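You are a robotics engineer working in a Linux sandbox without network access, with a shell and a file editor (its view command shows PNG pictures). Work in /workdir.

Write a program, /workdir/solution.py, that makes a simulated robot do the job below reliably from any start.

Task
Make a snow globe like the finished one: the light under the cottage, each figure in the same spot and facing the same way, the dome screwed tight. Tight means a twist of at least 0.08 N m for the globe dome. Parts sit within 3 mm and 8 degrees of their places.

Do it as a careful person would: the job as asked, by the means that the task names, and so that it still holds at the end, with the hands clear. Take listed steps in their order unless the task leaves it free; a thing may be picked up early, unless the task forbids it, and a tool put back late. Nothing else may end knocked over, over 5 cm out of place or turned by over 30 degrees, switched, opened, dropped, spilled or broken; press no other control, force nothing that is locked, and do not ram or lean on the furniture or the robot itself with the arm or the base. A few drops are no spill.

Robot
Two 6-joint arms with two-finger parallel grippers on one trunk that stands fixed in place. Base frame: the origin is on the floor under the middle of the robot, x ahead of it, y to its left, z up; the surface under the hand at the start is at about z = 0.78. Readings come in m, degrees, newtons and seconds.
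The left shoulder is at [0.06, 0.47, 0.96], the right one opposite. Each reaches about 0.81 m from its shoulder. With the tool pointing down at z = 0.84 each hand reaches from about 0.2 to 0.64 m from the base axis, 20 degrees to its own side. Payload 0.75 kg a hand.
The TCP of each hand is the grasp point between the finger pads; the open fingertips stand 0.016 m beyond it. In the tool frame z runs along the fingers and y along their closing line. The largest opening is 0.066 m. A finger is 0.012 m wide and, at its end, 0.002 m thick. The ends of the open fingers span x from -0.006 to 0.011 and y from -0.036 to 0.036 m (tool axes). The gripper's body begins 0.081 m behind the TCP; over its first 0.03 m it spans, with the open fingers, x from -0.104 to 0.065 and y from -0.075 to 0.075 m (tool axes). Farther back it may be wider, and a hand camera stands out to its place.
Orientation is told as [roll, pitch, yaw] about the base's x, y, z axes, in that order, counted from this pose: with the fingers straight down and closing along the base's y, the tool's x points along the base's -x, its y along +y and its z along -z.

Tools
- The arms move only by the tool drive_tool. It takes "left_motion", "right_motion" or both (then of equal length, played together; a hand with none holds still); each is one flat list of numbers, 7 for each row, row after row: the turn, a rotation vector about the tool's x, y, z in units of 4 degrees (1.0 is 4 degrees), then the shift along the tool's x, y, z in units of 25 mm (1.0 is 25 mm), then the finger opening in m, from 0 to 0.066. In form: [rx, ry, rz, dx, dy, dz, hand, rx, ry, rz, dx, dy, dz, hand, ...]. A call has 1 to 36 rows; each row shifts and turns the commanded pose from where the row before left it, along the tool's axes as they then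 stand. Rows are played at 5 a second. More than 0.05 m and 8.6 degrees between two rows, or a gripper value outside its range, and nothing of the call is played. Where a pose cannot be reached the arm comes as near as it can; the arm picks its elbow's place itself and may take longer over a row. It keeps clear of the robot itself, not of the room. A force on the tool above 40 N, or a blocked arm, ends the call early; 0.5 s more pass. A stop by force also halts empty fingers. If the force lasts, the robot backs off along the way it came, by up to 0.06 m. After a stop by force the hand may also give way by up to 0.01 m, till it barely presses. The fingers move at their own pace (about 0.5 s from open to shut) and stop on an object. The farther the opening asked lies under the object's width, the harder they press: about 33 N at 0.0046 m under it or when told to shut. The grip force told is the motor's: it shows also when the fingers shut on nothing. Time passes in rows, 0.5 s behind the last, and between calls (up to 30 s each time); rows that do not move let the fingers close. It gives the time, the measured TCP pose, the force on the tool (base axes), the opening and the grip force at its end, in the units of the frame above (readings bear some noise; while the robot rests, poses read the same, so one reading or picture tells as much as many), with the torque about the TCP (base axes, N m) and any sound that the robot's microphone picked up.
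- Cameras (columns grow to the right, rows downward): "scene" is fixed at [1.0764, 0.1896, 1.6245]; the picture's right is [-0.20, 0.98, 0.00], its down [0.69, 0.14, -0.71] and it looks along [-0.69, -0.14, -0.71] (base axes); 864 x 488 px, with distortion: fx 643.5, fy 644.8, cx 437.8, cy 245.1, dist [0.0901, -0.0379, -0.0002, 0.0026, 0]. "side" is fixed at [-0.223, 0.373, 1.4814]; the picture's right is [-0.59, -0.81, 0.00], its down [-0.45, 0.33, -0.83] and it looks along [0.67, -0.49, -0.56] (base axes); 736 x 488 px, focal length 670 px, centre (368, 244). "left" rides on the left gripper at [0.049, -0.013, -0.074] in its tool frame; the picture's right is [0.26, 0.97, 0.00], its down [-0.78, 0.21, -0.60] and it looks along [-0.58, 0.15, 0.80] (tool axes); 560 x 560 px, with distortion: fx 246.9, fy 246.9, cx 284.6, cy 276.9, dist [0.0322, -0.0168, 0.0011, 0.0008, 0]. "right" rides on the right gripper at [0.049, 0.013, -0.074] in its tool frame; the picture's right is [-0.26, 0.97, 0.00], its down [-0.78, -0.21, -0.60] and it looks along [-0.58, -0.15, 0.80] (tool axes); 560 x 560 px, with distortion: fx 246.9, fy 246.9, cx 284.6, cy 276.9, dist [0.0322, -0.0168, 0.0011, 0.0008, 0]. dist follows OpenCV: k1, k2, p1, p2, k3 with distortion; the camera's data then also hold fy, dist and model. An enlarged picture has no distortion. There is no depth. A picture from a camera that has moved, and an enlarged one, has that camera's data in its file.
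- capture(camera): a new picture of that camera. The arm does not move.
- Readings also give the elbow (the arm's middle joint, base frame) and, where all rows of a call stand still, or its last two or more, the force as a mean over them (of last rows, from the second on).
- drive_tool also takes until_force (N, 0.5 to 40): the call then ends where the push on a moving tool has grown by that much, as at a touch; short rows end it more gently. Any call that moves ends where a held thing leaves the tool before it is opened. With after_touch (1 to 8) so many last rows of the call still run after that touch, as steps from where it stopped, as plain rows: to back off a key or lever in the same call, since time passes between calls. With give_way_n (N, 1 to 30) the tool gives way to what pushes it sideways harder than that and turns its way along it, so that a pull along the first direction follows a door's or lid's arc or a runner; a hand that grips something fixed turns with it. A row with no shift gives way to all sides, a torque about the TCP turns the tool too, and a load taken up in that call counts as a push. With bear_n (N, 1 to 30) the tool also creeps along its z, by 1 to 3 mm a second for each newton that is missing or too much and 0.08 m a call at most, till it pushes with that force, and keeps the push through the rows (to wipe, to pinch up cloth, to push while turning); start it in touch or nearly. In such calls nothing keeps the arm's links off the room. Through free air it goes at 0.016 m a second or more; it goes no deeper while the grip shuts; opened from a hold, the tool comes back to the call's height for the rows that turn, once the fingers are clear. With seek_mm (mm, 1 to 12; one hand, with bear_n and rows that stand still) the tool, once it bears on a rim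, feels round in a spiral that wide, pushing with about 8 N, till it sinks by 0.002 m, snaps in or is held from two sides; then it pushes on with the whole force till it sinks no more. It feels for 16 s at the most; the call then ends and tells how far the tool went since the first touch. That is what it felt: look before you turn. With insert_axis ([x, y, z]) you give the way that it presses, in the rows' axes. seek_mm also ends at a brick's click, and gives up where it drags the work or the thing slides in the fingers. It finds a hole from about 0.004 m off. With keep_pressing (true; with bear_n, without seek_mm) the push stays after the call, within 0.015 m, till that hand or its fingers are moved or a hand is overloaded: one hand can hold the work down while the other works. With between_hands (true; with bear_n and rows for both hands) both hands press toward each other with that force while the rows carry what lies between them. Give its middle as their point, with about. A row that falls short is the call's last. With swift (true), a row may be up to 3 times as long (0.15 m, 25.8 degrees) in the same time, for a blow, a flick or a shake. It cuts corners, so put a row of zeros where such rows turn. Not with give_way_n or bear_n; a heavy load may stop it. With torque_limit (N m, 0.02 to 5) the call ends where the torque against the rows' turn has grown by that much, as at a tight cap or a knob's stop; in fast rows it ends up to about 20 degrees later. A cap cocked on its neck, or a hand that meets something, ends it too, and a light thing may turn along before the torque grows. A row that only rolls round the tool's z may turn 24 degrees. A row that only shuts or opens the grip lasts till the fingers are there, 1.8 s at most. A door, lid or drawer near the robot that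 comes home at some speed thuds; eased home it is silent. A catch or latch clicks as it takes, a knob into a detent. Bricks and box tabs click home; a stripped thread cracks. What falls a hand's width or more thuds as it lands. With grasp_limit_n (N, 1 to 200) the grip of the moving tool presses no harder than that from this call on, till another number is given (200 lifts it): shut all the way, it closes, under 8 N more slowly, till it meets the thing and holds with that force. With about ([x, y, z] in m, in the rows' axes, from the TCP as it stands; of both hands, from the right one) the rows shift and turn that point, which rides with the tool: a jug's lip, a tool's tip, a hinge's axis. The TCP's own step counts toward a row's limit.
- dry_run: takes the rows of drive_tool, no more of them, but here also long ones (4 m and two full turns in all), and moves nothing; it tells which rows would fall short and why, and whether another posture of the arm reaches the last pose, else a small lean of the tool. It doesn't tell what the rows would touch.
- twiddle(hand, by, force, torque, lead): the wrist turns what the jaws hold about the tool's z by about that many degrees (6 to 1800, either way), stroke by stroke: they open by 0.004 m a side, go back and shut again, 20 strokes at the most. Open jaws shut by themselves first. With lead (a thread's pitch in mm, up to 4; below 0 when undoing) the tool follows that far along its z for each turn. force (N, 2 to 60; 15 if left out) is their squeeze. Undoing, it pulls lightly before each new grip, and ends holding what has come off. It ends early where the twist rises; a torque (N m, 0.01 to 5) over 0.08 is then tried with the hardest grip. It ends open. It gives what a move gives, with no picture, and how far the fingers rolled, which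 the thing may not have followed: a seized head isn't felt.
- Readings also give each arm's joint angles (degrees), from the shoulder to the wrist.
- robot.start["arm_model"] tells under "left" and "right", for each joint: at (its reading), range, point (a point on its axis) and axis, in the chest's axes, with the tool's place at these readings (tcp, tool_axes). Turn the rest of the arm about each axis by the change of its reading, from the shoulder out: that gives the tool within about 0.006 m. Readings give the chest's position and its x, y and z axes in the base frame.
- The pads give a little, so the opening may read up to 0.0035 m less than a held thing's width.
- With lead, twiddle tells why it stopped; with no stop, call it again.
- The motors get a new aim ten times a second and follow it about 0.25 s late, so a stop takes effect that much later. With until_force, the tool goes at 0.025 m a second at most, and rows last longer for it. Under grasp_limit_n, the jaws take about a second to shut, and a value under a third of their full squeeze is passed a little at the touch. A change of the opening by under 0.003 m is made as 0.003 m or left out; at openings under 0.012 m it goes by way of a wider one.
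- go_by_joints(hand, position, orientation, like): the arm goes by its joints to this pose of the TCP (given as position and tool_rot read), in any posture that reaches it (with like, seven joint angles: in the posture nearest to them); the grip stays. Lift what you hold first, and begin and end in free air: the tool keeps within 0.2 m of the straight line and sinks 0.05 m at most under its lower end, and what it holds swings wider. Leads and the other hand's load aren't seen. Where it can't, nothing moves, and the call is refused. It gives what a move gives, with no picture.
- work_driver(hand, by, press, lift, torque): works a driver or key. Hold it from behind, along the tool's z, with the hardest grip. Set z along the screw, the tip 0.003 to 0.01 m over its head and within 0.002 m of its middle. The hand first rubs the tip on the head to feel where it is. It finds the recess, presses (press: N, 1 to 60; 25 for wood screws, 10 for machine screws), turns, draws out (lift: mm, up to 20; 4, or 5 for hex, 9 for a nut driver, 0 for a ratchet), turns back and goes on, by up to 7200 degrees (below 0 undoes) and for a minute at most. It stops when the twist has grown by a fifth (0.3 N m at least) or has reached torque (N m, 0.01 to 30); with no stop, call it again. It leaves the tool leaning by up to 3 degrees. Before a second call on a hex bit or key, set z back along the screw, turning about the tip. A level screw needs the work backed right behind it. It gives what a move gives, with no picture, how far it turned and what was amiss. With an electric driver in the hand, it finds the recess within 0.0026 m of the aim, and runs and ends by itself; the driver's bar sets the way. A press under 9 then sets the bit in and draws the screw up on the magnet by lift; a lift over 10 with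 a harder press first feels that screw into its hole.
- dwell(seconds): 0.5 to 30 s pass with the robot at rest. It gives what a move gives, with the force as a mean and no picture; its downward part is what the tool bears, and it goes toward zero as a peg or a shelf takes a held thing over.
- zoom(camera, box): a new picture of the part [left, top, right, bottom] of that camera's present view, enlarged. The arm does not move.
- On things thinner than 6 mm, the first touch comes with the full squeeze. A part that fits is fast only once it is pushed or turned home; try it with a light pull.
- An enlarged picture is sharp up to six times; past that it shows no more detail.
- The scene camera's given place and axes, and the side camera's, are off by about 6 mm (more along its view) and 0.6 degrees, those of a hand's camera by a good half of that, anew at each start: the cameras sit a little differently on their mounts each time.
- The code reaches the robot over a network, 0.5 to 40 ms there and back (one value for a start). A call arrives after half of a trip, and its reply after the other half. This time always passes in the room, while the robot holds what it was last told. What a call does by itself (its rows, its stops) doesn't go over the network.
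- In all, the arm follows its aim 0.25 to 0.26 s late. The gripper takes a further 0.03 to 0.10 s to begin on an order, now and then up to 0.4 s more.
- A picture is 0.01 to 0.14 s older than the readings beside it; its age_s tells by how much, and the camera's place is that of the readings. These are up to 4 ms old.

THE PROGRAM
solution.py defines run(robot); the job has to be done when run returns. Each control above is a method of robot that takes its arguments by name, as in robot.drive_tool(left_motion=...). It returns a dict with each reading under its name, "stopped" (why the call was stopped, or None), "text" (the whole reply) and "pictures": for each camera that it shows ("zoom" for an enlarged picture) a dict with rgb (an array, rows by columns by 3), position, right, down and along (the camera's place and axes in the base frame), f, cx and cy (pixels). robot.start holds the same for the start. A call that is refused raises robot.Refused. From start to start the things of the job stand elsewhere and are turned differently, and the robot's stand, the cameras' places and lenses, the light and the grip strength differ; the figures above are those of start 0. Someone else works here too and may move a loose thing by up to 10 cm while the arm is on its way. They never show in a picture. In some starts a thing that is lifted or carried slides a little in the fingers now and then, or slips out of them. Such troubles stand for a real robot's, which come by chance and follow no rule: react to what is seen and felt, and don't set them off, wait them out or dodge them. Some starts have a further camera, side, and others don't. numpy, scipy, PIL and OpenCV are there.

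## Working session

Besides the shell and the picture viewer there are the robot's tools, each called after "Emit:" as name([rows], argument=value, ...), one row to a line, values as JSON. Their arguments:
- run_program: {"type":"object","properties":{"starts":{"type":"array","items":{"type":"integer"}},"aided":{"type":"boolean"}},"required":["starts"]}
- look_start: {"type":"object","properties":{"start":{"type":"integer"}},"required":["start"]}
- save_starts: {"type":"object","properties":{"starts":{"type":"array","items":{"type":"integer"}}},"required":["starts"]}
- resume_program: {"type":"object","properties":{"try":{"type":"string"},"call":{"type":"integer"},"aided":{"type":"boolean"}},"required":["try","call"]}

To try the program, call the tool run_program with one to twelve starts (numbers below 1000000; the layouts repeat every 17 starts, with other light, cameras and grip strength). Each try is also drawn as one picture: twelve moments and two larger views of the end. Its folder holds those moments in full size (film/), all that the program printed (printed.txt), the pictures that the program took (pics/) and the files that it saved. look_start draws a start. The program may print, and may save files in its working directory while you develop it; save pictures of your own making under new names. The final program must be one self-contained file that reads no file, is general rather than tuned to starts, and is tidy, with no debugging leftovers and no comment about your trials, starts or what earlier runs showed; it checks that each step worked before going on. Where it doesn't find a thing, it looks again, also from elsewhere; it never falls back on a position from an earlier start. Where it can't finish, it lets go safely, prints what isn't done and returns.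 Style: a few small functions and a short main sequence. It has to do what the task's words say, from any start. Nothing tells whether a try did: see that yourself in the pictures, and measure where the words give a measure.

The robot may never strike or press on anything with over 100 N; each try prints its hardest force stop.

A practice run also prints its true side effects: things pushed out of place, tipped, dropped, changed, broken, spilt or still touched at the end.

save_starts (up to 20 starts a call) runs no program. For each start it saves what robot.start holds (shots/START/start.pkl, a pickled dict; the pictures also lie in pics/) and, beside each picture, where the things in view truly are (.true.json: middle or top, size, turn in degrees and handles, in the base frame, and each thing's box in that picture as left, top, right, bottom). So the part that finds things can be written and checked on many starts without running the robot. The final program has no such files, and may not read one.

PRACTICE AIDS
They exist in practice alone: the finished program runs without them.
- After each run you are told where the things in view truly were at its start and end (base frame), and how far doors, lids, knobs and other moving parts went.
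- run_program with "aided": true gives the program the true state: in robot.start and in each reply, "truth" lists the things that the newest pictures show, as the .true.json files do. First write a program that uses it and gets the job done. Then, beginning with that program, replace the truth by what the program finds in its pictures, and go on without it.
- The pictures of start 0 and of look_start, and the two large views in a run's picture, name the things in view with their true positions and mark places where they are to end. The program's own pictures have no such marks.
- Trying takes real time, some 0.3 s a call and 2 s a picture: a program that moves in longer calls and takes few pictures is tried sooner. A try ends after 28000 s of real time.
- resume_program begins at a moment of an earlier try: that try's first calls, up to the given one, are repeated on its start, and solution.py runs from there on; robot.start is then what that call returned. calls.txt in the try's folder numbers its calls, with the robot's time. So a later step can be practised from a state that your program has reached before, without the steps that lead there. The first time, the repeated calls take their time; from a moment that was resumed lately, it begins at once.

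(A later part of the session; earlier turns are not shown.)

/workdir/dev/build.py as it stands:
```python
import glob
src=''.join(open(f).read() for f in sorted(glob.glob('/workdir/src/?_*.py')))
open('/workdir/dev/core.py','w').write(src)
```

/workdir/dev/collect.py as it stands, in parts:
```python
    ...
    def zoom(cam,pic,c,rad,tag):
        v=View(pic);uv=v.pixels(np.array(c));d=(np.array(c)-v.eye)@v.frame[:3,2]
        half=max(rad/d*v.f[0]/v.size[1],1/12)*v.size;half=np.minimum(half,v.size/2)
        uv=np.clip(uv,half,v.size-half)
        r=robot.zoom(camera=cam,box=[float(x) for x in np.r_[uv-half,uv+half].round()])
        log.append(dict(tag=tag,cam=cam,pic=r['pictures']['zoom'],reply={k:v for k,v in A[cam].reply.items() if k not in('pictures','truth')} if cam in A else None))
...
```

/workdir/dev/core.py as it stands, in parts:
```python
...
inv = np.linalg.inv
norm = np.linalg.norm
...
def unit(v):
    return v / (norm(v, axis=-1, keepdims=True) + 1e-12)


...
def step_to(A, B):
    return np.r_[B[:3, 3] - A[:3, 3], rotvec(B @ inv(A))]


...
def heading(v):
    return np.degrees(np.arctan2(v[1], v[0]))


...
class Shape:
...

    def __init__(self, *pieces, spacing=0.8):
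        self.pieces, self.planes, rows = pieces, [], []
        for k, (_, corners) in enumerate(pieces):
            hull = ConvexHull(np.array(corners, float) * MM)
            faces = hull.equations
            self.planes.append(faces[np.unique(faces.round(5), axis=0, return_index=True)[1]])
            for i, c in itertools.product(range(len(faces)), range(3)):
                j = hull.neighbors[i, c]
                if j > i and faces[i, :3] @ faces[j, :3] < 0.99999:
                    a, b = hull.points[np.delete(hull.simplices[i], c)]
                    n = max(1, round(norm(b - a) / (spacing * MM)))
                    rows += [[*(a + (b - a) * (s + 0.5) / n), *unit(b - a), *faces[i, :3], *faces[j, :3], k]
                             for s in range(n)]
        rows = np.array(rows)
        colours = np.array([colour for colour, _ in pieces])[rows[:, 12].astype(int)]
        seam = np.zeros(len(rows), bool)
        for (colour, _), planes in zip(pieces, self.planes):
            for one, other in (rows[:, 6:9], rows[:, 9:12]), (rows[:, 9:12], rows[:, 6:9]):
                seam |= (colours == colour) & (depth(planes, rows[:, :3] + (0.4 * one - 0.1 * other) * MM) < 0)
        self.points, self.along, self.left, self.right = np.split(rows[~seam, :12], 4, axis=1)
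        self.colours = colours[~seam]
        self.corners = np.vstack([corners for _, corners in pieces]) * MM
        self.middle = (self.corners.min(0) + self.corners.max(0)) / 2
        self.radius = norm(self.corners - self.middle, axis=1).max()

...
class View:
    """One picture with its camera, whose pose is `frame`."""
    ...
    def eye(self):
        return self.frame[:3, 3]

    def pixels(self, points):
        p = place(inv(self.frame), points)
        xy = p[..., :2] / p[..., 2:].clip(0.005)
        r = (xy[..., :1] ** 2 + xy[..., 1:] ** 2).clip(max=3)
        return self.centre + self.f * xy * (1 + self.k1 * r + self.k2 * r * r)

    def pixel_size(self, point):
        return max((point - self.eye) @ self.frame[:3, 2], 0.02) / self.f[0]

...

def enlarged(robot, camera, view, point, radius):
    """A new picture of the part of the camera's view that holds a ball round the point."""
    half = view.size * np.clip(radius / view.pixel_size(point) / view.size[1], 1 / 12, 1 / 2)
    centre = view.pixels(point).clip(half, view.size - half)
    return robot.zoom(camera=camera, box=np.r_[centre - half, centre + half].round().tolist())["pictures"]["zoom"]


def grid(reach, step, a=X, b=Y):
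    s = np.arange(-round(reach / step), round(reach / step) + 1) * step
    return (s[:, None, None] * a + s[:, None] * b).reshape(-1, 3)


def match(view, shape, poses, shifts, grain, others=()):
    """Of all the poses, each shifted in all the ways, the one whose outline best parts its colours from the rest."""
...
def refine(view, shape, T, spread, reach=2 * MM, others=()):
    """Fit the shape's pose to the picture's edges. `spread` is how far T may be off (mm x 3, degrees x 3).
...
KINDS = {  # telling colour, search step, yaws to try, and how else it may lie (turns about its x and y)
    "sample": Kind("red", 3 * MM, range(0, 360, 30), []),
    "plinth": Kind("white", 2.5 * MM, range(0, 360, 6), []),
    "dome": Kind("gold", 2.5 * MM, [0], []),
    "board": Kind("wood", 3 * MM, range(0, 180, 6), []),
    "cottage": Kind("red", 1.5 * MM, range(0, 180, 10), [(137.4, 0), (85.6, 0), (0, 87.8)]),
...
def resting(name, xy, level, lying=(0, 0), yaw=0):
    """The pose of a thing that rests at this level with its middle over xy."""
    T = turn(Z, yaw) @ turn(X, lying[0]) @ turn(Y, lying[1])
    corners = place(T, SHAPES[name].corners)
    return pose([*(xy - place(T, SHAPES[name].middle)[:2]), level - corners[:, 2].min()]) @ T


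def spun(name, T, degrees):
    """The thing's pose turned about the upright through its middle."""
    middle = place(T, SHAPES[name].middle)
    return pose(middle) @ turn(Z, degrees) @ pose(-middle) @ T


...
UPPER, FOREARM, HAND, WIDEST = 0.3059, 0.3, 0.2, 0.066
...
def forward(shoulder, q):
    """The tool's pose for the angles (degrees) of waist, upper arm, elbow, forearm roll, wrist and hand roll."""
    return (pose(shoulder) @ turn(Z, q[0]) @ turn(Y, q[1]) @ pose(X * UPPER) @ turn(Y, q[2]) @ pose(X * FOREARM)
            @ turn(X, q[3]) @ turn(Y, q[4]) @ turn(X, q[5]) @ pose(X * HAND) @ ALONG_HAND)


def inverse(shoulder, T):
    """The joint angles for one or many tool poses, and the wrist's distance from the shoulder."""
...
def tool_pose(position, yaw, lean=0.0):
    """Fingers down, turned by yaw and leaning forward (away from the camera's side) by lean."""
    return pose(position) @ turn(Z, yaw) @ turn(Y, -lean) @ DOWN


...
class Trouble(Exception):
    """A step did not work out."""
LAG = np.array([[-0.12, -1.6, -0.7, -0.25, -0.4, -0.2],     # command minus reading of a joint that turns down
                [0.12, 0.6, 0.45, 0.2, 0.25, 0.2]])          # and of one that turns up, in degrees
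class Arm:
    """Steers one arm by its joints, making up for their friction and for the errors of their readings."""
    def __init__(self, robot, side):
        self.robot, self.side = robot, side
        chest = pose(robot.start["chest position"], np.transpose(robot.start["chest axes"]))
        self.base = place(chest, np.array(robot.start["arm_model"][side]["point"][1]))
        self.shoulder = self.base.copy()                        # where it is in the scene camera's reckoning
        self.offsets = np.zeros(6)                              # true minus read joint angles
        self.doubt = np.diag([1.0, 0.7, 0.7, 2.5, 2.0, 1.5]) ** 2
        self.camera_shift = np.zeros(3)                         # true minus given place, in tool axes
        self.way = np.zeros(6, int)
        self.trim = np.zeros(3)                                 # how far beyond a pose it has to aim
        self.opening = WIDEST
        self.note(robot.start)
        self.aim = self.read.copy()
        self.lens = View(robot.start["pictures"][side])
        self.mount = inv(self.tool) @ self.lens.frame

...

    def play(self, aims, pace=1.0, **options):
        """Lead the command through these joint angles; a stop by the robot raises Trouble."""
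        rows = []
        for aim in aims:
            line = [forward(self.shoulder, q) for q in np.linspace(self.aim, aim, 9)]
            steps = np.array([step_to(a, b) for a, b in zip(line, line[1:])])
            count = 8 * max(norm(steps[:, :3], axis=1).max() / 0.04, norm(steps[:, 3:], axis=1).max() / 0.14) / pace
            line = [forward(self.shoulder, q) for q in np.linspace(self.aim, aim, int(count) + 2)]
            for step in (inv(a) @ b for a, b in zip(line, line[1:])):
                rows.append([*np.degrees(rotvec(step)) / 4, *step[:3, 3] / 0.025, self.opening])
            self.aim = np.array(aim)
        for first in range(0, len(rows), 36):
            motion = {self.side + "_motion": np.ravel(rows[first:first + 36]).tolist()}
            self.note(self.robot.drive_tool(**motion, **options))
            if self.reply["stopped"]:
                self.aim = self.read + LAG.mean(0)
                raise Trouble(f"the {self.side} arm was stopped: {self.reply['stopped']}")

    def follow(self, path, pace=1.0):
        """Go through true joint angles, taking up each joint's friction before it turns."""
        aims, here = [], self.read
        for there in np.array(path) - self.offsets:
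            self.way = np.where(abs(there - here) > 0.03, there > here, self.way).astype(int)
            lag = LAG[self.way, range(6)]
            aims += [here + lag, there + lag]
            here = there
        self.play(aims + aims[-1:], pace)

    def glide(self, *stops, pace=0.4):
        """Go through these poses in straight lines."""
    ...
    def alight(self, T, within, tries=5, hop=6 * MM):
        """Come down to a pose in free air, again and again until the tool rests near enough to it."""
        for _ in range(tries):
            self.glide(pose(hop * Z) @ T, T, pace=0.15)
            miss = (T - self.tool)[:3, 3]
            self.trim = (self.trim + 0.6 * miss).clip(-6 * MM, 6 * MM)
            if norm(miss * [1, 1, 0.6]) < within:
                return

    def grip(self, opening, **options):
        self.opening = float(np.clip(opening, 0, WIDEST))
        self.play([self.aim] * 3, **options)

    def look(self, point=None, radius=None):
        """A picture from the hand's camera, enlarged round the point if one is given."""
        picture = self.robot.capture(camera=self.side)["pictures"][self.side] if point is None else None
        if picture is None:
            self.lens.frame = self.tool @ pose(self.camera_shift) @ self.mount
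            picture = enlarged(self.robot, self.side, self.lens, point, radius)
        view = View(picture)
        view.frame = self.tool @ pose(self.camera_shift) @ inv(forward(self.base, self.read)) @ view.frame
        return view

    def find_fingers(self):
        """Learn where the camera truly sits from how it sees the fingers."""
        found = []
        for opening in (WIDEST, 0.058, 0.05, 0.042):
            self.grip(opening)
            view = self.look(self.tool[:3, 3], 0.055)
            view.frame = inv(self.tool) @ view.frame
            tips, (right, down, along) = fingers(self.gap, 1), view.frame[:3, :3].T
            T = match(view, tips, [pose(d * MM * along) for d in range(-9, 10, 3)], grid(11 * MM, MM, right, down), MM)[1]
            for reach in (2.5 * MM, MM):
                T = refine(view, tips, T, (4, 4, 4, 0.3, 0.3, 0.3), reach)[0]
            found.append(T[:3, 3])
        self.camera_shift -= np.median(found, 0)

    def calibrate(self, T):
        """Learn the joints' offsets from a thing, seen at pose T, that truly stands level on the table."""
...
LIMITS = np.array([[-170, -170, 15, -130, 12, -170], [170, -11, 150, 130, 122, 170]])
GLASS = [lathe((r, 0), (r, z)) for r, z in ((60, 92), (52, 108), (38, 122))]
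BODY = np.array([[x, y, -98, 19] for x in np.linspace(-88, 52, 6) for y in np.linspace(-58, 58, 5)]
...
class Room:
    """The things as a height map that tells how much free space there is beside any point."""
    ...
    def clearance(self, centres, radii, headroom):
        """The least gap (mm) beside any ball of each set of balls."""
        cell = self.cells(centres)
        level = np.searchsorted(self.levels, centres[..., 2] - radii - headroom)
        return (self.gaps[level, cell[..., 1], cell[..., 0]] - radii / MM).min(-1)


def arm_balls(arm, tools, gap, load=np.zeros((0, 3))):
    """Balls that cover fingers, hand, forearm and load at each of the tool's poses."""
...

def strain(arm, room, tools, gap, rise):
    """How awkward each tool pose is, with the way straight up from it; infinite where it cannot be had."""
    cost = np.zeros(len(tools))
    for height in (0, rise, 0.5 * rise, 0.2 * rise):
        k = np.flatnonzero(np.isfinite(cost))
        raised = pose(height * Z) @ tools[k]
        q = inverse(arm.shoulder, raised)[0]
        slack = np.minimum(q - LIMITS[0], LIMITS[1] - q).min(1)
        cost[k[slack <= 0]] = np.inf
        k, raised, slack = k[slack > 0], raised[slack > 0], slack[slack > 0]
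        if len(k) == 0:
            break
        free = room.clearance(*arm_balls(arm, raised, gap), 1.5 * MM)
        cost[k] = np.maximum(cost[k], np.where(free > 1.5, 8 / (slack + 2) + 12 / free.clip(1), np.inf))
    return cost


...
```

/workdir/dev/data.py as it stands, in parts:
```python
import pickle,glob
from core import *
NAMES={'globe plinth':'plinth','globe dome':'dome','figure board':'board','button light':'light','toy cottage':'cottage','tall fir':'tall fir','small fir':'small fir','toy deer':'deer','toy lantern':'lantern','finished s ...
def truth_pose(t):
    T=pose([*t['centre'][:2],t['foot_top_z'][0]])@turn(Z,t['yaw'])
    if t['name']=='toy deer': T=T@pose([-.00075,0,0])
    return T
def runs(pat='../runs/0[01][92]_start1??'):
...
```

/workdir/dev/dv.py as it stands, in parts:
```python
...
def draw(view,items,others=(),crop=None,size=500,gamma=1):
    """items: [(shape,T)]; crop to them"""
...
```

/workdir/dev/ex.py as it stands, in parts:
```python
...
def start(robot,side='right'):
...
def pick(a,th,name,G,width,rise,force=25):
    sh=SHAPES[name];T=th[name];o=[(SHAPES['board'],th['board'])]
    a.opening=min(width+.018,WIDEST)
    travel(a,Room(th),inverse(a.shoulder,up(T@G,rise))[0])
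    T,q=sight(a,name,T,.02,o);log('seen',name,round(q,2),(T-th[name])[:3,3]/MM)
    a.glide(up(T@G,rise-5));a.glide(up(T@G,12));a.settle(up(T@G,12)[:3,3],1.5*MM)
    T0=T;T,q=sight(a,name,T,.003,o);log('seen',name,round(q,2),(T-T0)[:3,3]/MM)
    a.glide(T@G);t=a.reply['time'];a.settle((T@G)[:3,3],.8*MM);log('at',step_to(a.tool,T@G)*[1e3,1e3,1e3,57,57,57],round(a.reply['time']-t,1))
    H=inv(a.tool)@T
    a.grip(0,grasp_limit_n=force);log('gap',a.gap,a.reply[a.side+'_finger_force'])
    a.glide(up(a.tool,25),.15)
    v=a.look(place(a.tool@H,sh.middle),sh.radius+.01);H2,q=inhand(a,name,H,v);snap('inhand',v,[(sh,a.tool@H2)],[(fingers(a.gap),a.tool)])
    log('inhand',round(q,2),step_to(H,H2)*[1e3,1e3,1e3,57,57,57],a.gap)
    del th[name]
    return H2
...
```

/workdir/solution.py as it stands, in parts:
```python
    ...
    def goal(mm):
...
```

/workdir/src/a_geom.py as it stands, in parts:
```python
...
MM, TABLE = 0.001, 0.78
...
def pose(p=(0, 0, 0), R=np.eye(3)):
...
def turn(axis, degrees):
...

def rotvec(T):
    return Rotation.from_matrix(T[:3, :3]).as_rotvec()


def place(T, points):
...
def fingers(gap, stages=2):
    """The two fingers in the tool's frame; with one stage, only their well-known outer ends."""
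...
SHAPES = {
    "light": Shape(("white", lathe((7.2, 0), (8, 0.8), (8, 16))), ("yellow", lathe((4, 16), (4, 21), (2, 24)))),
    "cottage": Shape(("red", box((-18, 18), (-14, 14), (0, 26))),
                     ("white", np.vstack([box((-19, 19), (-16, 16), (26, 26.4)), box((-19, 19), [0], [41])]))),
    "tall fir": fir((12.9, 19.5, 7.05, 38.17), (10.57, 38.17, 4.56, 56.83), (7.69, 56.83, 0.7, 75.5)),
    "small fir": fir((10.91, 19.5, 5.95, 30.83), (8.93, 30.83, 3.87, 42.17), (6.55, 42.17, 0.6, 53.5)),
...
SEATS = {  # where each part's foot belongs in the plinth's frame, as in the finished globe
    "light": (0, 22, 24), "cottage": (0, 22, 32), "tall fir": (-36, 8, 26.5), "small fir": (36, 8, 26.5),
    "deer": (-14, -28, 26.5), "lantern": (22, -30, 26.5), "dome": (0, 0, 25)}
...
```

```bash
cd /workdir; python3 - <<'E'
s=open('src/d_arm.py').read()
s=s.replace('''            self.way = np.where(abs(there - here) > 0.03, there > here, self.way).astype(int)
            lag = LAG[self.way, range(6)]
            aims += [here + lag, there + lag]
            here = there
''','''            self.way = np.where(abs(there - here) > 0.03, there > here, self.way).astype(int)
            lag = LAG[self.way, range(6)]
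            if abs(here + lag - (aims or [self.aim])[-1]).max() > 0.2:
                aims.append(here + lag)
            aims.append(there + lag)
            here = there
''')
s=s.replace("self.aim = self.read + LAG.mean(0)\n","self.aim = self.read.copy()\n")
s=s.replace("        self.opening = WIDEST\n","        self.opening = WIDEST\n        self.load, self.held = None, None                       # the part in the fingers and its pose in the tool's frame\n        self.ready = False\n")
s=s.replace('''    def play(self''','''    def screens(self):
        """What the hand hides from its camera."""
        return [(fingers(self.gap), self.tool)] + ([(SHAPES[self.load], self.tool @ self.held)] if self.load else [])

    def play(self''')
s=s.replace("self.glide(pose(hop * Z) @ T, T, pace=0.15)","self.glide(raised(T, hop), T, pace=0.15)")
open('src/d_arm.py','w').write(s)

s=open('src/a_geom.py').read()
s=s.replace('''def rotvec(T)''','''def raised(T, height):
    return pose(height * Z) @ T


def rotvec(T)''')
s=s.replace('"light": (0, 22, 24)','"light": (0, 22, 25)')
open('src/a_geom.py','w').write(s)

s=open('src/e_plan.py').read()
a=s.index('def strain(')
s=s[:a]+'''def strain(arm, room, tools, gap, heights=(0, 1, 0.5, 0.25, 0.1)):
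    """How awkward each tool pose is, with the way straight up from it; infinite where it cannot be had."""
    cost = np.zeros(len(tools))
    for height in heights:
        k = np.flatnonzero(np.isfinite(cost))
        poses = raised(tools[k], height * RISE)
        q = inverse(arm.shoulder, poses)[0] if len(k) else np.zeros((0, 6))
        slack = np.minimum(q - LIMITS[0], LIMITS[1] - q).min(1)
        cost[k[slack <= 0]] = np.inf
        k, poses, slack = k[slack > 0], poses[slack > 0], slack[slack > 0]
        if len(k) == 0:
            break
        free = room.clearance(*arm_balls(arm, poses, gap), 0.5 * MM)
        cost[k] = np.maximum(cost[k], np.where(free > 1.5, 8 / (slack + 2) + 12 / free.clip(1), np.inf))
    return cost


def travel(arm, room, goal):
    """Swing the arm to the joint angles `goal`, no higher than it takes to pass over everything."""
    load = place(arm.held, SHAPES[arm.load].corners[::3]) if arm.load else np.zeros((0, 3))
    ends = [forward(arm.shoulder, q) for q in (arm.joints, goal)]
    for height in np.arange(min(T[2, 3] for T in ends), 1.2, 0.015):
        over = [inverse(arm.shoulder, raised(T, max(height - T[2, 3], 0)))[0] for T in ends]
        over = [(q + (end - q + 180) // 360 * 360).clip(*LIMITS) for q, end in zip(over, (arm.joints, goal))]
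        tools = np.array([forward(arm.shoulder, q) for q in np.linspace(*over, 40)])
        if room.clearance(*arm_balls(arm, tools, max(arm.gap, arm.opening), load), 10 * MM).min() > 15:
            break
    arm.follow([*over, goal], pace=0.6 if arm.load else 1.0)


GRIPS = {  # the closing line's direction, the width across it, and the x and z at which the pads go (mm)
    "light": [(0, 16, 0, 13)], "cottage": [(90, 38, 0, 22), (0, 31, 0, 22)], "tall fir": [(0, 25.8, 0, 20)],
    "small fir": [(0, 21.8, 0, 20)], "lantern": [(0, 14, 0, 17)], "deer": [(0, 8, -1, 30), (90, 21, -1, 25)],
    "dome": [(0, 26.2, 0, 129)]}
Move = collections.namedtuple("Move", "arm grasp width start goal final")


def grasp_pose(x, z, yaw, lean, beyond=5, across=3):
    """The tool's pose in a part's frame, with the finger tips reaching `beyond` mm past the point (x, 0, z)."""
    return tool_pose(np.array([x, 0, z]) * MM, yaw, lean) @ pose(np.array([-across, 0, beyond - 16]) * MM)


def grasps(name):
    """All the ways to hold a part: the tool's poses in its frame, the widths held, and how poor a hold each is."""
    flips = [0] if name in ROUND else [0, 180]
    rows = [(grasp_pose(x, z, yaw + flip, lean, beyond), width * MM, 2.0 * rank + 2.0 * (beyond < 5))
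            for rank, (yaw, width, x, z) in enumerate(GRIPS[name])
            for flip, lean, beyond in itertools.product(flips, range(-180, 180, 10), (5, 1.5))]
    return [np.array(column) for column in zip(*rows)]


def access(arm, room, name, rests):
    """For each resting pose and each grasp: the least cost, and the turn about a round part's axis that gives it."""
    holds, widths, _ = grasps(name)
    spins = np.array([turn(Z, a) for a in (range(0, 360, 15) if name in ROUND else [0])])
    tools = np.array(rests)[:, None, None] @ (spins @ holds[:, None])
    lean = np.degrees(np.arctan2(tools[..., 2, 0], -tools[..., 2, 2])) * -1
    cost = np.full(lean.shape, np.inf)
    for width in set(widths):
        k = (abs(tools[..., 2, 1]) < 0.2) & (abs(lean) < 72) & (widths == width)[:, None]
        cost[k] = strain(arm, room, tools[k], width + PLAY) + ((lean[k] - 10) / 28) ** 2
    return cost.min(2), spins[cost.argmin(2)]


def relays(room, name):
    """Poses in which a part may be set down on the free table, to be taken again in another way."""
    spots = [p for p in itertools.product(np.arange(0.28, 0.49, 0.05), np.arange(-0.3, 0.31, 0.05))
             if room.clearance(np.array([[*p, TABLE]]), 0, -MM) > SHAPES[name].radius / MM + 15]
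    ways = [(lying, yaw) for lying in [(0, 0), *KINDS[name].lying]
            for yaw in ([0] if name in ROUND and lying == (0, 0) else range(0, 360, 45))]
    return [resting(name, np.array(spot), TABLE, *way) for spot in spots for way in ways]


def plan(arms, room, name, start, seat):
    """The first move of the easiest way that takes a part to its seat, by way of the table if need be."""
    holds, widths, poorness = grasps(name)
    rests = [start, raised(seat, 5 * MM if name == "light" else 0)]
    for direct in (True, False):
        rests += [] if direct else relays(room, name)
        costs, spins = (np.array(a) for a in zip(*[access(arm, room, name, rests) for arm in arms]))
        to_go = np.where(np.arange(len(rests)) == 1, 0, np.inf)
        for _ in range(4):
            onward = costs + poorness + to_go[:, None]
            to_go[2:] = (costs + onward.min(1, keepdims=True)).min((0, 2))[2:] + RELAY
        total = costs[:, 0] + onward.min(1)
        if total.min() < RELAY + 2:
            break
    if not np.isfinite(total.min()):
        raise Trouble(f"neither hand has a way to bring the {name} to its place")
    a, g = np.unravel_index(total.argmin(), total.shape)
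    n = onward[a, :, g].argmin()
    return Move(arms[a], holds[g], widths[g], start @ spins[a, 0, g], (seat if n == 1 else rests[n]) @ spins[a, n, g], n == 1)
'''
s=s.replace('GLASS = [','''RISE, PLAY = 85 * MM, 12 * MM      # how high the hand hovers over its work, and how much wider than a part it opens
RELAY = 6.0                        # what setting a part down on the way costs
ROUND = ("light", "tall fir", "small fir", "lantern", "dome")
GLASS = [''')
s=s.replace("lean = np.degrees(np.arctan2(tools[..., 2, 0], -tools[..., 2, 2])) * -1","lean = np.degrees(np.arctan2(-tools[..., 2, 0], -tools[..., 2, 2]))")
open('src/e_plan.py','w').write(s)
E
python3 dev/build.py; cat > dev/t13.py <<'E'
import sys,time,types,json,glob,pickle
from core import *
from data import *
np.set_printoptions(precision=2,suppress=True,linewidth=170)
def layout(k):
    th={}
    for f in glob.glob(f'../shots/{k}/pics/*.true.json'):
        j=json.load(open(f));j=j if isinstance(j,list) else j.get('things',j)
        for t in j:
            if t['name'] in NAMES:
                T=truth_pose(t)
                if t['tilt']>60: T=resting(NAMES[t['name']],np.array(t['centre'][:2]),t['foot_top_z'][0],(137.4,0),t['yaw'])
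                th[NAMES[t['name']]]=T
    return th
if __name__=='__main__':
  arms=[types.SimpleNamespace(side=s,shoulder=np.array([.06,y,1.0])) for s,y in(('L',.47),('R',-.47))]
  st=pickle.load(open('../shots/0/start.pkl','rb'))
  for a,s in zip(arms,('left','right')): a.shoulder=Arm(types.SimpleNamespace(start=st),s).shoulder
  for k in map(int,sys.argv[1:]):
    th=layout(k);out=[];t0=time.time()
    if len(th)<10: print(k,'missing',set(SHAPES)-set(th));continue
    for name in ('light','cottage','deer','small fir','lantern','tall fir','dome'):
        s=name+':'
        for step in range(5):
            try: m=plan(arms,Room(th,name),name,th[name],th['plinth']@pose(np.array(SEATS[name])*MM))
            except Trouble: s+='FAIL';break
            l=[np.degrees(np.arctan2(-T[2,0],-T[2,2])) for T in(m.start@m.grasp,m.goal@m.grasp)]
            s+=f'{m.arm.side}{l[0]:.0f}'+(f'>{l[1]:.0f}' if abs(l[0]-l[1])>2 else '')+('*' if m.width!=GRIPS[name][0][1]*MM else '')+' ';th[name]=m.goal
            if m.final: break
        out.append(s)
    print(k,round(time.time()-t0,1),*out)
E
cd dev; ls ../shots | tr '\n' ' '; head -c 400 $(ls ../shots/0/pics/*.true.json | head -1); python3 t13.py $(seq 0 16)
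```

```text
0 1 10 1000 1001 1002 1003 11 12 13 14 15 16 17 18 19 2 20 3 32 33 4 49 5 50 54321 54322 54323 6 7 777777 777778 777779 8 9 900001 900002 {"time_s": 0.0, "things": [{"name": "globe plinth", "centre": [0.499, -0.135, 0.798], "size": [0.132, 0.132, 0.036], "yaw": -16.0, "tilt": 0, "foot_top_z": [0.78, 0.816], "box": [1, 166, 102, 197]}, {"name": "button light", "centre": [0.373, -0.119, 0.792], "size": [0.016, 0.016, 0.024], "yaw": -84.0, "tilt": 0, "foot_top_z": [0.78, 0.804], "box": [34, 103, 61, 124]}, {"name": "toy cottage", "cent0 2.3 light:R10  cottage:R-0  deer:R20  small fir:L10 R10  lantern:R30  tall fir:R30  dome:R10 
1 1.9 light:R10  cottage:R10  deer:R10  small fir:L10 R10  lantern:R20  tall fir:R10  dome:R10 
2 2.6 light:L10 R10  cottage:R10  deer:R10  small fir:R10  lantern:R20  tall fir:R-0  dome:R10 
3 3.2 light:R10  cottage:L20 R20  deer:R10  small fir:R20  lantern:R20  tall fir:L20 R20  dome:R10 
4 missing {'sample'}
5 3.6 light:R20  cottage:L20 R10  deer:L10 R10  small fir:L30  lantern:L10 R20  tall fir:R20  dome:R10 
6 1.6 light:R10  cottage:R10  deer:L40  small fir:L20  lantern:L40  tall fir:L30  dome:R10 
7 missing {'sample'}
8 7.2 light:R20  cottage:L20 R20  deer:L40  small fir:R20  lantern:L10 R20  tall fir:L40  dome:R20 
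9 4.5 light:L10 R10  cottage:L10 R10  deer:L30  small fir:R10  lantern:L10 R20  tall fir:L30  dome:R10 
10 missing {'sample'}
11 missing {'sample'}
12 1.8 light:R10  cottage:R10  deer:L10 R10  small fir:R20  lantern:R40  tall fir:R30  dome:R20 
13 missing {'sample'}
14 missing {'sample'}
15 2.5 light:R-10  cottage:L-7>44 R56>-30  deer:R10  small fir:R10  lantern:R30  tall fir:R20  dome:R10 
16 missing {'sample'}
```

```bash
cd /workdir; python3 - <<'E'
s=open('src/b_view.py').read()
a=s.index('def enlarged(');b=s.index('def grid(')
s=s[:a]+'''def enlarged(robot, camera, view, points, margin):
    """A new picture of the part of the camera's view that holds the points, with a margin (m) round them."""
    uv = view.pixels(points).clip(0, view.size)
    span = np.ptp(uv, axis=0) + 2 * margin / view.pixel_size(points.mean(0))
    half = view.size * np.clip((span / view.size).max(), 1 / 6, 1) / 2
    centre = ((uv.min(0) + uv.max(0)) / 2).clip(half, view.size - half)
    return robot.zoom(camera=camera, box=np.r_[centre - half, centre + half].round().tolist())["pictures"]["zoom"]


'''+s[b:]
open('src/b_view.py','w').write(s)
s=open('src/d_arm.py').read()
a=s.index('    def look(');b=s.index('    def find_fingers(')
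s=s[:a]+'''    def relax(self):
        """Stop pushing in any direction."""
        self.play([self.read + LAG.mean(0)])

    def look(self, points, margin):
        """A picture from the hand's camera, enlarged round the points."""
        camera = self.tool @ pose(self.camera_shift)
        self.lens.frame = camera @ self.mount
        view = View(enlarged(self.robot, self.side, self.lens, points, margin))
        view.frame = camera @ inv(forward(self.base, self.read)) @ view.frame
        return view

'''+s[b:]
s=s.replace("view = self.look(self.tool[:3, 3], 0.055)","view = self.look(self.tool[None, :3, 3], 0.055)")
open('src/d_arm.py','w').write(s)
E
cat > src/f_bench.py <<'E'


# ---------------------------------------------------------------- what is where

PARKED = {"left": np.array([10.0, -105, 105, 0, 75, 0]), "right": np.array([-15.0, -105, 105, 0, 75, 0])}


class Bench:
    """The two arms and the poses of the things on the table."""

    def __init__(self, robot):
        self.robot = robot
        self.arms = [Arm(robot, side) for side in PARKED]
        self.things = {}
        self.seated = {}                                        # poses in the plinth's frame

    def seat(self, name):
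        return self.things["plinth"] @ pose(np.array(SEATS[name]) * MM)

    def note(self, name, T):
        self.things[name] = T
        self.things.update({part: self.things["plinth"] @ own for part, own in self.seated.items()})

    def room(self, without=None):
        return Room(self.things, without)

    def screens(self, name, T, eye):
        """The other things that may hide some of a thing at pose T from the eye."""
        ray = place(T, SHAPES[name].middle) - eye
        near = []
        for other, U in self.things.items():
            to_other = place(U, SHAPES[other].middle) - eye
            aside = to_other - ray * np.clip(to_other @ ray / (ray @ ray), 0, 1)
            if other != name and norm(aside) < SHAPES[name].radius + SHAPES[other].radius:
                near.append((SHAPES[other], U))
        return near

    def park(self, but=None):
        for arm in self.arms:
            if arm is not but and abs(arm.joints - PARKED[arm.side]).max() > 8:
                travel(arm, self.room(), PARKED[arm.side])


def survey(bench):
    pass
E
cat > src/g_skills.py <<'E'


# ---------------------------------------------------------------- close looks

def sight(bench, arm, name, reach, spread=(5, 5, 2, 0.8, 0.8, 4)):
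    """Fit a resting thing in the hand's camera, and bring the arm's reckoning into line with it."""
    shape, grain, T = SHAPES[name], KINDS[name].grain, bench.things[name]
    view = arm.look(np.vstack([place(U, s.corners) for s, U in [(shape, T), *arm.screens()[1:]]]), reach + 4 * MM)
    others = arm.screens() + bench.screens(name, T, view.eye)
    poses = [spun(name, T, a) for a in ((0, -4, 4, -8, 8) if reach > 10 * MM else [0])]
    found = match(view, shape, poses, grid(reach, min(grain, reach / 4)), grain, others)[1]
    found, share = refine(view, shape, found, spread, 1.4 * grain, others)
    if share < 0.25:
        raise Trouble(f"the {name} is not where it was")
    if arm.load:
        check_hold(arm, view, [(fingers(arm.gap), arm.tool), (shape, found)])
    camera = inv(arm.tool) @ view.frame
    if name in ("plinth", "board") and share > 0.5:
        found = arm.calibrate(found)
    slip = (T - found)[:3, 3] * [1, 1, 0]
    if norm(slip) < 15 * MM or not arm.ready:
        arm.shoulder += slip
        found = pose(slip) @ found
    bench.note(name, found)
    view.frame = arm.tool @ camera
    return view


def check_hold(arm, view, others):
    """Fit the held part anew, as it may have slid or turned between the fingers."""
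    shape, tool = SHAPES[arm.load], arm.tool
    T, pad = tool @ arm.held, tool @ pose(np.array([3, 0, 11]) * MM)
    poses = [pad @ turn(Y, a) @ inv(pad) @ T for a in range(-24, 25, 4)]
    slid = match(view, shape, poses, grid(10 * MM, MM, tool[:3, 0], tool[:3, 2]), MM, others)[1]
    ray = unit(place(T, shape.middle) - view.eye)
    starts = [pose(d * MM * ray) @ U for U in (T, slid) for d in (0, -3, 3)]
    fits = [refine(view, shape, U, (2, 2, 2, 3, 3, 3), 1.5 * MM, others) for U in starts]
    T, share = max(fits, key=lambda fit: fit[1] + 0.02 * (fit is fits[0]))
    if share < 0.15:
        raise Trouble(f"the {arm.load} is not seen between the fingers")
    arm.held = inv(tool) @ T


def prepare(bench, arm):
    """Before an arm's first job, calibrate its camera and joints over a big, flat thing."""
    name = "plinth" if arm.side == "right" else "board"
    centre = place(bench.things[name], SHAPES[name].middle)
    tools = np.array([tool_pose(centre + 0.12 * Z, heading(centre - arm.shoulder), lean) for lean in range(12, 50, 4)])
    cost = strain(arm, bench.room(), tools, WIDEST, [0]) + 0.1 * np.arange(len(tools))
    travel(arm, bench.room(), inverse(arm.shoulder, tools[cost.argmin()])[0].clip(*LIMITS))
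    arm.find_fingers()
    arm.grip(WIDEST)
    sight(bench, arm, name, 50 * MM, (15, 15, 15, 5, 5, 5))
    sight(bench, arm, name, 8 * MM, (5, 5, 5, 2, 2, 4))
    arm.ready = True


# ---------------------------------------------------------------- moving parts

RIMS = {"light": 7, "cottage": 4, "dome": 11}      # how deep each goes into the plinth (mm); pegs go 9.5 mm deep
SQUEEZE = 20


def hover(bench, arm, T):
    travel(arm, bench.room(), inverse(arm.shoulder, raised(T, RISE))[0].clip(*LIMITS))


def pick(bench, name, move):
    """Take a part with the planned grasp and lift it."""
    arm = move.arm
    target = lambda height: raised(bench.things[name], height) @ move.grasp
    bench.note(name, move.start)
    arm.opening = min(move.width + 30 * MM, WIDEST)
    hover(bench, arm, target(0))
    sight(bench, arm, name, 22 * MM)
    arm.opening = move.width + PLAY
    arm.glide(target(RISE))
    arm.alight(target(15 * MM), 2 * MM, tries=2)
    sight(bench, arm, name, 4 * MM)
    arm.alight(target(0), MM, tries=4, hop=5 * MM)
    arm.grip(0, grasp_limit_n=SQUEEZE)
    if not -5 * MM < arm.gap - move.width < 3 * MM:
        raise Trouble(f"the fingers did not close on the {name}")
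    arm.load, arm.held = name, inv(arm.tool) @ bench.things.pop(name)
    arm.glide(raised(arm.tool, 14 * MM), pace=0.08)
    arm.glide(raised(arm.tool, RISE - 14 * MM), pace=0.3)


def let_go(bench, arm):
    """Open the fingers a little and lift them clear."""
    arm.relax()
    if arm.load:
        bench.note(arm.load, arm.tool @ arm.held)
    arm.load = None
    arm.grip(arm.gap + PLAY + MM)
    arm.glide(raised(arm.tool, 20 * MM), pace=0.2)


def set_down(bench, arm, goal):
    """Stand or lay the held part on the table."""
    target = lambda height: raised(goal, height) @ inv(arm.held)
    hover(bench, arm, target(0))
    arm.alight(target(10 * MM), 2 * MM, tries=2)
    check_hold(arm, arm.look(place(arm.tool @ arm.held, SHAPES[arm.load].corners), 10 * MM), arm.screens()[:1])
    arm.alight(target(6 * MM), 2 * MM, tries=1)
    arm.glide(target(-5 * MM), pace=0.05)
    name = arm.load
    let_go(bench, arm)
    bench.note(name, goal)
    arm.glide(raised(arm.tool, RISE - 20 * MM))


def insert(bench, arm, spin):
    """Put the held part into its place on the plinth, pecking until it goes in."""
    name, rim = arm.load, RIMS.get(arm.load, 9.5) * MM
    target = lambda height: raised(bench.seat(name), height) @ spin @ inv(arm.held)
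    height = lambda: (inv(bench.seat(name)) @ arm.tool @ arm.held)[2, 3]
    hover(bench, arm, target(0))
    sight(bench, arm, "plinth", 25 * MM)
    for above in (45 * MM, rim + 6 * MM):
        arm.alight(target(above), 1.5 * MM, tries=2)
        sight(bench, arm, "plinth", 4 * MM)
    for _ in range(14):
        arm.alight(target(rim + 2.5 * MM), 0.7 * MM, tries=3, hop=4 * MM)
        arm.glide(target(rim - 7 * MM), pace=0.08)
        sight(bench, arm, "plinth", 4 * MM)
        if height() < rim - 2 * MM:
            break
    else:
        raise Trouble(f"the {name} does not go into its place")
    if name != "dome":
        arm.glide(raised(arm.tool, -height() - 4 * MM), pace=0.08)
    let_go(bench, arm)
    bench.seated[name] = inv(bench.things["plinth"]) @ bench.things[name]
    arm.glide(raised(arm.tool, RISE - 20 * MM))
E
cat > src/h_main.py <<'E'


# ---------------------------------------------------------------- the job

ORDER = ["light", "cottage", "deer", "small fir", "lantern", "tall fir", "dome"]


def bring(bench, name):
    """Make one move towards getting a part into its place."""
    move = plan(bench.arms, bench.room(name), name, bench.things[name], bench.seat(name))
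    spin = inv(bench.seat(name)) @ move.goal
    bench.park(but=move.arm)
    if not move.arm.ready:
        prepare(bench, move.arm)
    pick(bench, name, move)
    if move.final:
        insert(bench, move.arm, spin)
    else:
        set_down(bench, move.arm, move.goal)


def run(robot):
    bench = Bench(robot)
    for name in ORDER:
        for _ in range(4):
            if name not in bench.seated:
                survey(bench)
                try:
                    bring(bench, name)
                except Trouble as trouble:
                    print(trouble)
                    return
    bench.park()
E
cat > dev/harness.py <<'E'
import sys,os,time,pickle,traceback
import core
from core import *
from data import NAMES,truth_pose
from dv import draw
np.set_printoptions(precision=1,suppress=True,linewidth=200,floatmode='fixed')
F=open('log.txt','w');N=[0];S={'b':None,'fits':[]}
def log(*a):
    b=S['b'];t=max(x.reply['time'] for x in b.arms) if b else 0
    print(f'{t:5.0f}',*a,file=F,flush=True)
def snap(tag,view,items,others=()):
    N[0]+=1;cv2.imwrite(f'v{N[0]:03d}_{tag.replace(" ","")}.jpg',draw(view,items,others,crop=False,size=560));return N[0]
def truth(r):
    out={}
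    for t in r.get('truth',[]):
        if t['name'] in NAMES:
            out[NAMES[t['name']]]=truth_pose(t);S.setdefault('raw',{})[NAMES[t['name']]]=t
    return out
D=np.array([1e3,1e3,1e3,57.3,57.3,57.3])
def wrap(obj,name):
    def deco(fn):
        old=getattr(obj,name);setattr(obj,name,lambda *a,**k:fn(old,*a,**k))
    return deco
@wrap(core.Bench,'__init__')
def _(old,self,robot): old(self,robot);S['b']=self
@wrap(core,'refine')
def _(old,view,shape,T,*a,**k):
    r=old(view,shape,T,*a,**k);S['fits'].append((view,shape,r[0],r[1]));return r
def told(arm,name):
    th=truth(arm.reply)
    if name in th and 'plinth' in th:
        t=S['raw'][name];p=place(inv(th['plinth']),np.array(t['centre']))/MM-SEATS[name]-SHAPES[name].middle/MM
        return f"TRUE rel {p} yaw {(t['yaw']-S['raw']['plinth']['yaw']+180)%360-180:.0f} tilt {t['tilt']} pl {S['raw']['plinth']['centre'][:2]} {S['raw']['plinth']['yaw']}"
    return ''
@wrap(core,'sight')
def _(old,bench,arm,name,reach,*a):
    S['fits']=[];s0=arm.shoulder.copy();T0=bench.things[name];H=arm.held
    try: return old(bench,arm,name,reach,*a)
    finally:
      if S['fits']:
        v,sh,T,q=S['fits'][0];items=[(sh,bench.things[name])];x=''
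        if arm.load and len(S['fits'])>1:
            items.append((SHAPES[arm.load],arm.tool@arm.held));rel=inv(bench.seat(arm.load))@arm.tool@arm.held
            x=f"held {max(f[3] for f in S['fits'][1:]):.2f} moved {step_to(H,arm.held)*D} rel {rel[:3,3]/MM} tilt {rel[:2,2]*57}"+(f" yaw {heading(rel[:2,0]):.1f}" if arm.load not in ROUND else '')+f" Fz {arm.reply[arm.side+'_ft_force'][2]}"
        n=snap(name,v,items)
        log(f' v{n} {name} {q:.2f} shift',(arm.shoulder-s0)[:2]/MM,x or step_to(T0,bench.things[name])*D)
@wrap(core,'plan')
def _(old,arms,room,name,*a):
    t=time.time();m=old(arms,room,name,*a);l=[np.degrees(np.arctan2(-T[2,0],-T[2,2])) for T in(m.start@m.grasp,m.goal@m.grasp)]
    log('==',name,m.arm.side,'lean',np.round(l),'w',m.width,'from',m.start[:3,3].round(3).tolist(),'to','seat' if m.final else m.goal[:3,3].round(3).tolist(),f'{time.time()-t:.1f}s');return m
@wrap(core,'prepare')
def _(old,bench,arm): old(bench,arm);log(' prepared',arm.side,'cam',arm.camera_shift/MM,'off',arm.offsets,'sh',(arm.shoulder-arm.base)/MM)
@wrap(core.Arm,'grip')
def _(old,arm,opening,**k):
    old(arm,opening,**k)
    if opening==0: log(' gap',round(arm.gap/MM,1),'F',arm.reply[arm.side+'_finger_force'],'miss',S.get('miss'),'trim',arm.trim/MM)
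@wrap(core.Arm,'alight')
def _(old,arm,T,*a,**k): old(arm,T,*a,**k);S['miss']=(arm.tool-T)[:3,3]/MM
@wrap(core.Arm,'note')
def _(old,arm,r):
    old(arm,r)
    if S['b']:
        for l in r.get('text','').split('\n'):
            if 'sound' in l or 'heard' in l or l.startswith('stopped'): log(' !!',l[:200])
@wrap(core,'let_go')
def _(old,bench,arm):
    name=arm.load;x=told(arm,name) if name else '';old(bench,arm)
    if name and x: log(' before letting go',x);log(' after',told(arm,name))
def cheat():
    @wrap(core,'survey')
    def _(old,bench):
        if not bench.things: bench.park();bench.things.update(truth(bench.robot.start))
        th=truth(bench.robot.capture(camera='scene'))
        for n,T in th.items():
            if n not in bench.seated:
                if S['raw'][n]['tilt']>10: log('TILTED',n,S['raw'][n])
                else: bench.note(n,T)
def run(robot):
    import builtins
    core.print=lambda *a:(log('PRINT',*a),builtins.print(*a))
    try: core.run(robot)
    except Exception: log(traceback.format_exc());raise
    log('END')
E
python3 dev/build.py
cat > solution.py <<'E'
import sys
sys.path.insert(0,'/workdir/dev')
import harness
harness.cheat()
run=harness.run
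E
cat > dev/last.sh <<'E'
#!/bin/bash
# show the logs of the last run batch
cd /workdir; n=$(ls runs | tail -1 | cut -d_ -f1)
for d in runs/${n}_*; do echo "#### $d"; sed 's/  */ /g; s/-0\.0\b/0/g; s/\[ /[/g' $d/log.txt | grep -E "${1:-.}" | cut -c1-${2:-220}; done
E
chmod +x dev/last.sh
```

```text
(no output)
```

Emit:
run_program(starts=[103], aided=true)

```text
start 103: the program ran to its end; ended at 38 s after 23 calls; force stops 0; side effects: globe light is still touched; picture: runs/020_start103/film.png
truly, at the start (base frame, m): globe plinth middle [0.428, -0.128, 0.798], turned -92.0 degrees; button light middle [0.292, -0.185, 0.792], turned 123.0 degrees; toy cottage middle [0.356, -0.009, 0.816], turned 164.0 degrees; tall fir middle [0.482, -0.025, 0.818], turned -92.0 degrees; small fir middle [0.419, 0.087, 0.807], turned -104.0 degrees; toy deer middle [0.282, 0.046, 0.81], turned -91.0 degrees; toy lantern middle [0.353, 0.1, 0.819], turned -91.0 degrees; globe dome middle [0.396, -0.314, 0.85], turned -113.0 degrees; figure board middle [0.317, 0.045, 0.788], turned -91.0 degrees; clear wrapper middle [0.587, -0.028, 0.785], its own corners [[0.553, -0.024, 0.78], [0.561, -0.049, 0.78], [0.62, -0.025, 0.78], [0.615, -0.011, 0.781]], 72% lying open; paste spatula middle [0.676, -0.106, 0.787], turned -147.0 degrees; fine paintbrush middle [0.65, -0.05, 0.783], turned 23.0 degrees; small sorting dish middle [0.625, -0.29, 0.793], turned -90.0 degrees; soft dusting brush middle [0.524, -0.41, 0.785], turned -87.0 degrees; finished snow globe middle [0.367, -0.495, 0.863], turned -106.0 degrees; flat paintbrush middle [0.559, -0.4, 0.785], turned -82.0 degrees
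truly, at the end (base frame, m): globe plinth middle [0.428, -0.128, 0.798], turned -92.0 degrees; button light middle [0.291, -0.186, 0.792], turned 123.0 degrees; toy cottage middle [0.356, -0.009, 0.816], turned 164.0 degrees; tall fir middle [0.482, -0.025, 0.818], turned -92.0 degrees; small fir middle [0.419, 0.087, 0.807], turned -104.0 degrees; toy deer middle [0.282, 0.046, 0.81], turned -91.0 degrees; toy lantern middle [0.353, 0.1, 0.819], turned -91.0 degrees; globe dome middle [0.396, -0.314, 0.85], turned -113.0 degrees; figure board middle [0.317, 0.045, 0.788], turned -91.0 degrees; finished snow globe middle [0.367, -0.495, 0.863], turned -106.0 degrees; soft dusting brush middle [0.524, -0.41, 0.785], turned -87.0 degrees; clear wrapper middle [0.587, -0.028, 0.785], its own corners [[0.553, -0.024, 0.78], [0.561, -0.049, 0.78], [0.62, -0.025, 0.78], [0.615, -0.011, 0.781]], 72% lying open; paste spatula middle [0.676, -0.106, 0.787], turned -147.0 degrees; flat paintbrush middle [0.559, -0.4, 0.785], turned -82.0 degrees; small sorting dish middle [0.625, -0.29, 0.793], turned -90.0 degrees; fine paintbrush middle [0.65, -0.05, 0.783], turned 23.0 degrees
the fingers did not close on the light
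```

```bash
/workdir/dev/last.sh
```

```text
#### runs/020_start103
 9 == light right lean [10.0 10.0] w 0.016 from [0.292, -0.185, 0.78] to seat 0.0s
 22 v1 plinth 0.71 shift [-5.8 6.9] [0.0 0.0 0.4 0 0.1 0.5]
 22 v2 plinth 0.69 shift [0.6 1.5] [0.0 0.0 -0.5 0.2 -0.3 -0.1]
 22 prepared right cam [-5.3 -1.3 -7.3] off [-0.1 1.0 0.5 -1.8 -2.6 -0.1] sh [-5.2 8.4 0.0]
 27 v3 light 0.80 shift [-0.2 -9.3] [0.0 0.0 2.6 -0.2 -0.1 7.7]
 34 v4 light 0.65 shift [1.9 1.6] [0.0 0.0 -0.2 0.0 0.0 0.7]
 38 gap 6.5 F 19.2 miss [-0.2 -0.8 0.5] trim [-0.6 -0.5 -1.7]
 38 PRINT the fingers did not close on the light
 38 END
```

```bash
cd /workdir; d=runs/020_start103; python3 dev/mont.py dev/m1.png 3 0.9 $d/v002*.jpg $d/v003*.jpg $d/v004*.jpg
```

```text
(no output)
```

View /workdir/dev/m1.png

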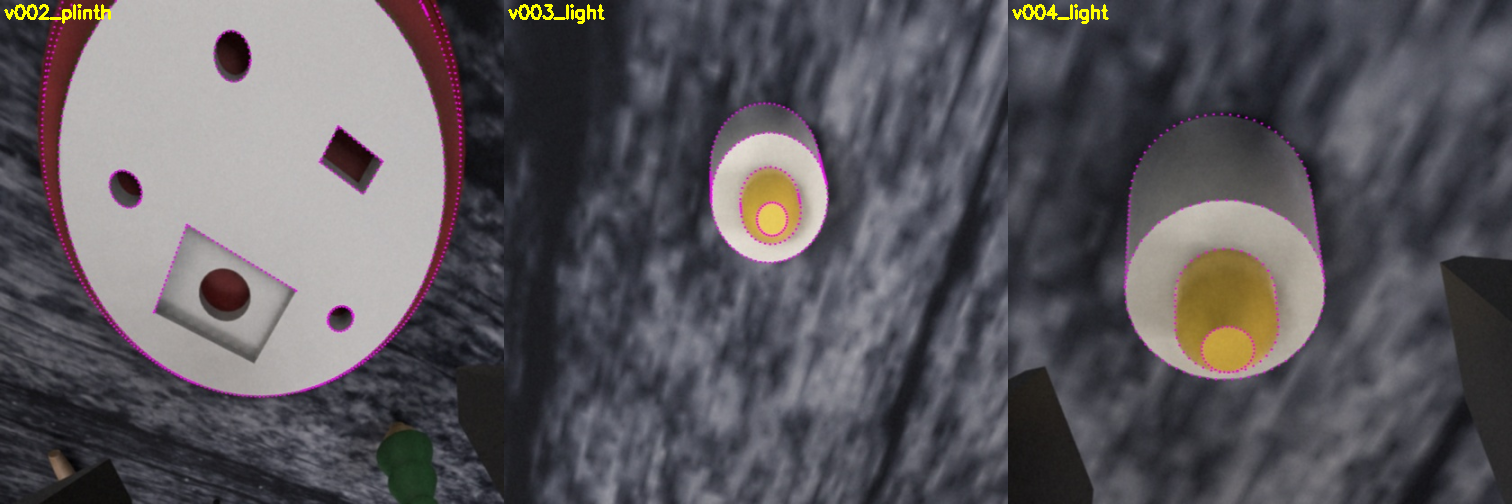

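```bash
cd /workdir; d=runs/020_start103; ls $d/film $d/pics | tr '\n' ' '; tail -8 $d/calls.txt | cut -c1-200; python3 - <<'E'
import cv2
im=cv2.imread('/workdir/runs/020_start103/film.png');print(im.shape)
E
```

```text
runs/020_start103/film: 00_0s.png 01_9s.png 02_9s.png 03_9s.png 04_15s.png 05_15s.png 06_22s.png 07_22s.png 08_28s.png 09_34s.png 10_34s.png 11_38s.png  runs/020_start103/pics: 000_left.json 000_left.png 000_right.json 000_right.png 000_scene.json 000_scene.png 000_side.json 000_side.png 004_scene.json 004_scene.png 008_zoom.json 008_zoom.png 010_zoom.json 010_zoom.png 012_zoom.json 012_zoom.png 014_zoom.json 014_zoom.png 017_zoom.json 017_zoom.png 018_zoom.json 018_zoom.png 020_zoom.json 020_zoom.png 026_zoom.json 026_zoom.png 16 26.7 s drive_tool
17 26.8 s zoom
18 28.5 s drive_tool
19 32.0 s drive_tool
20 34.4 s drive_tool
21 34.4 s zoom
22 36.3 s drive_tool
23 38.1 s drive_tool
(1000, 1280, 3)
```

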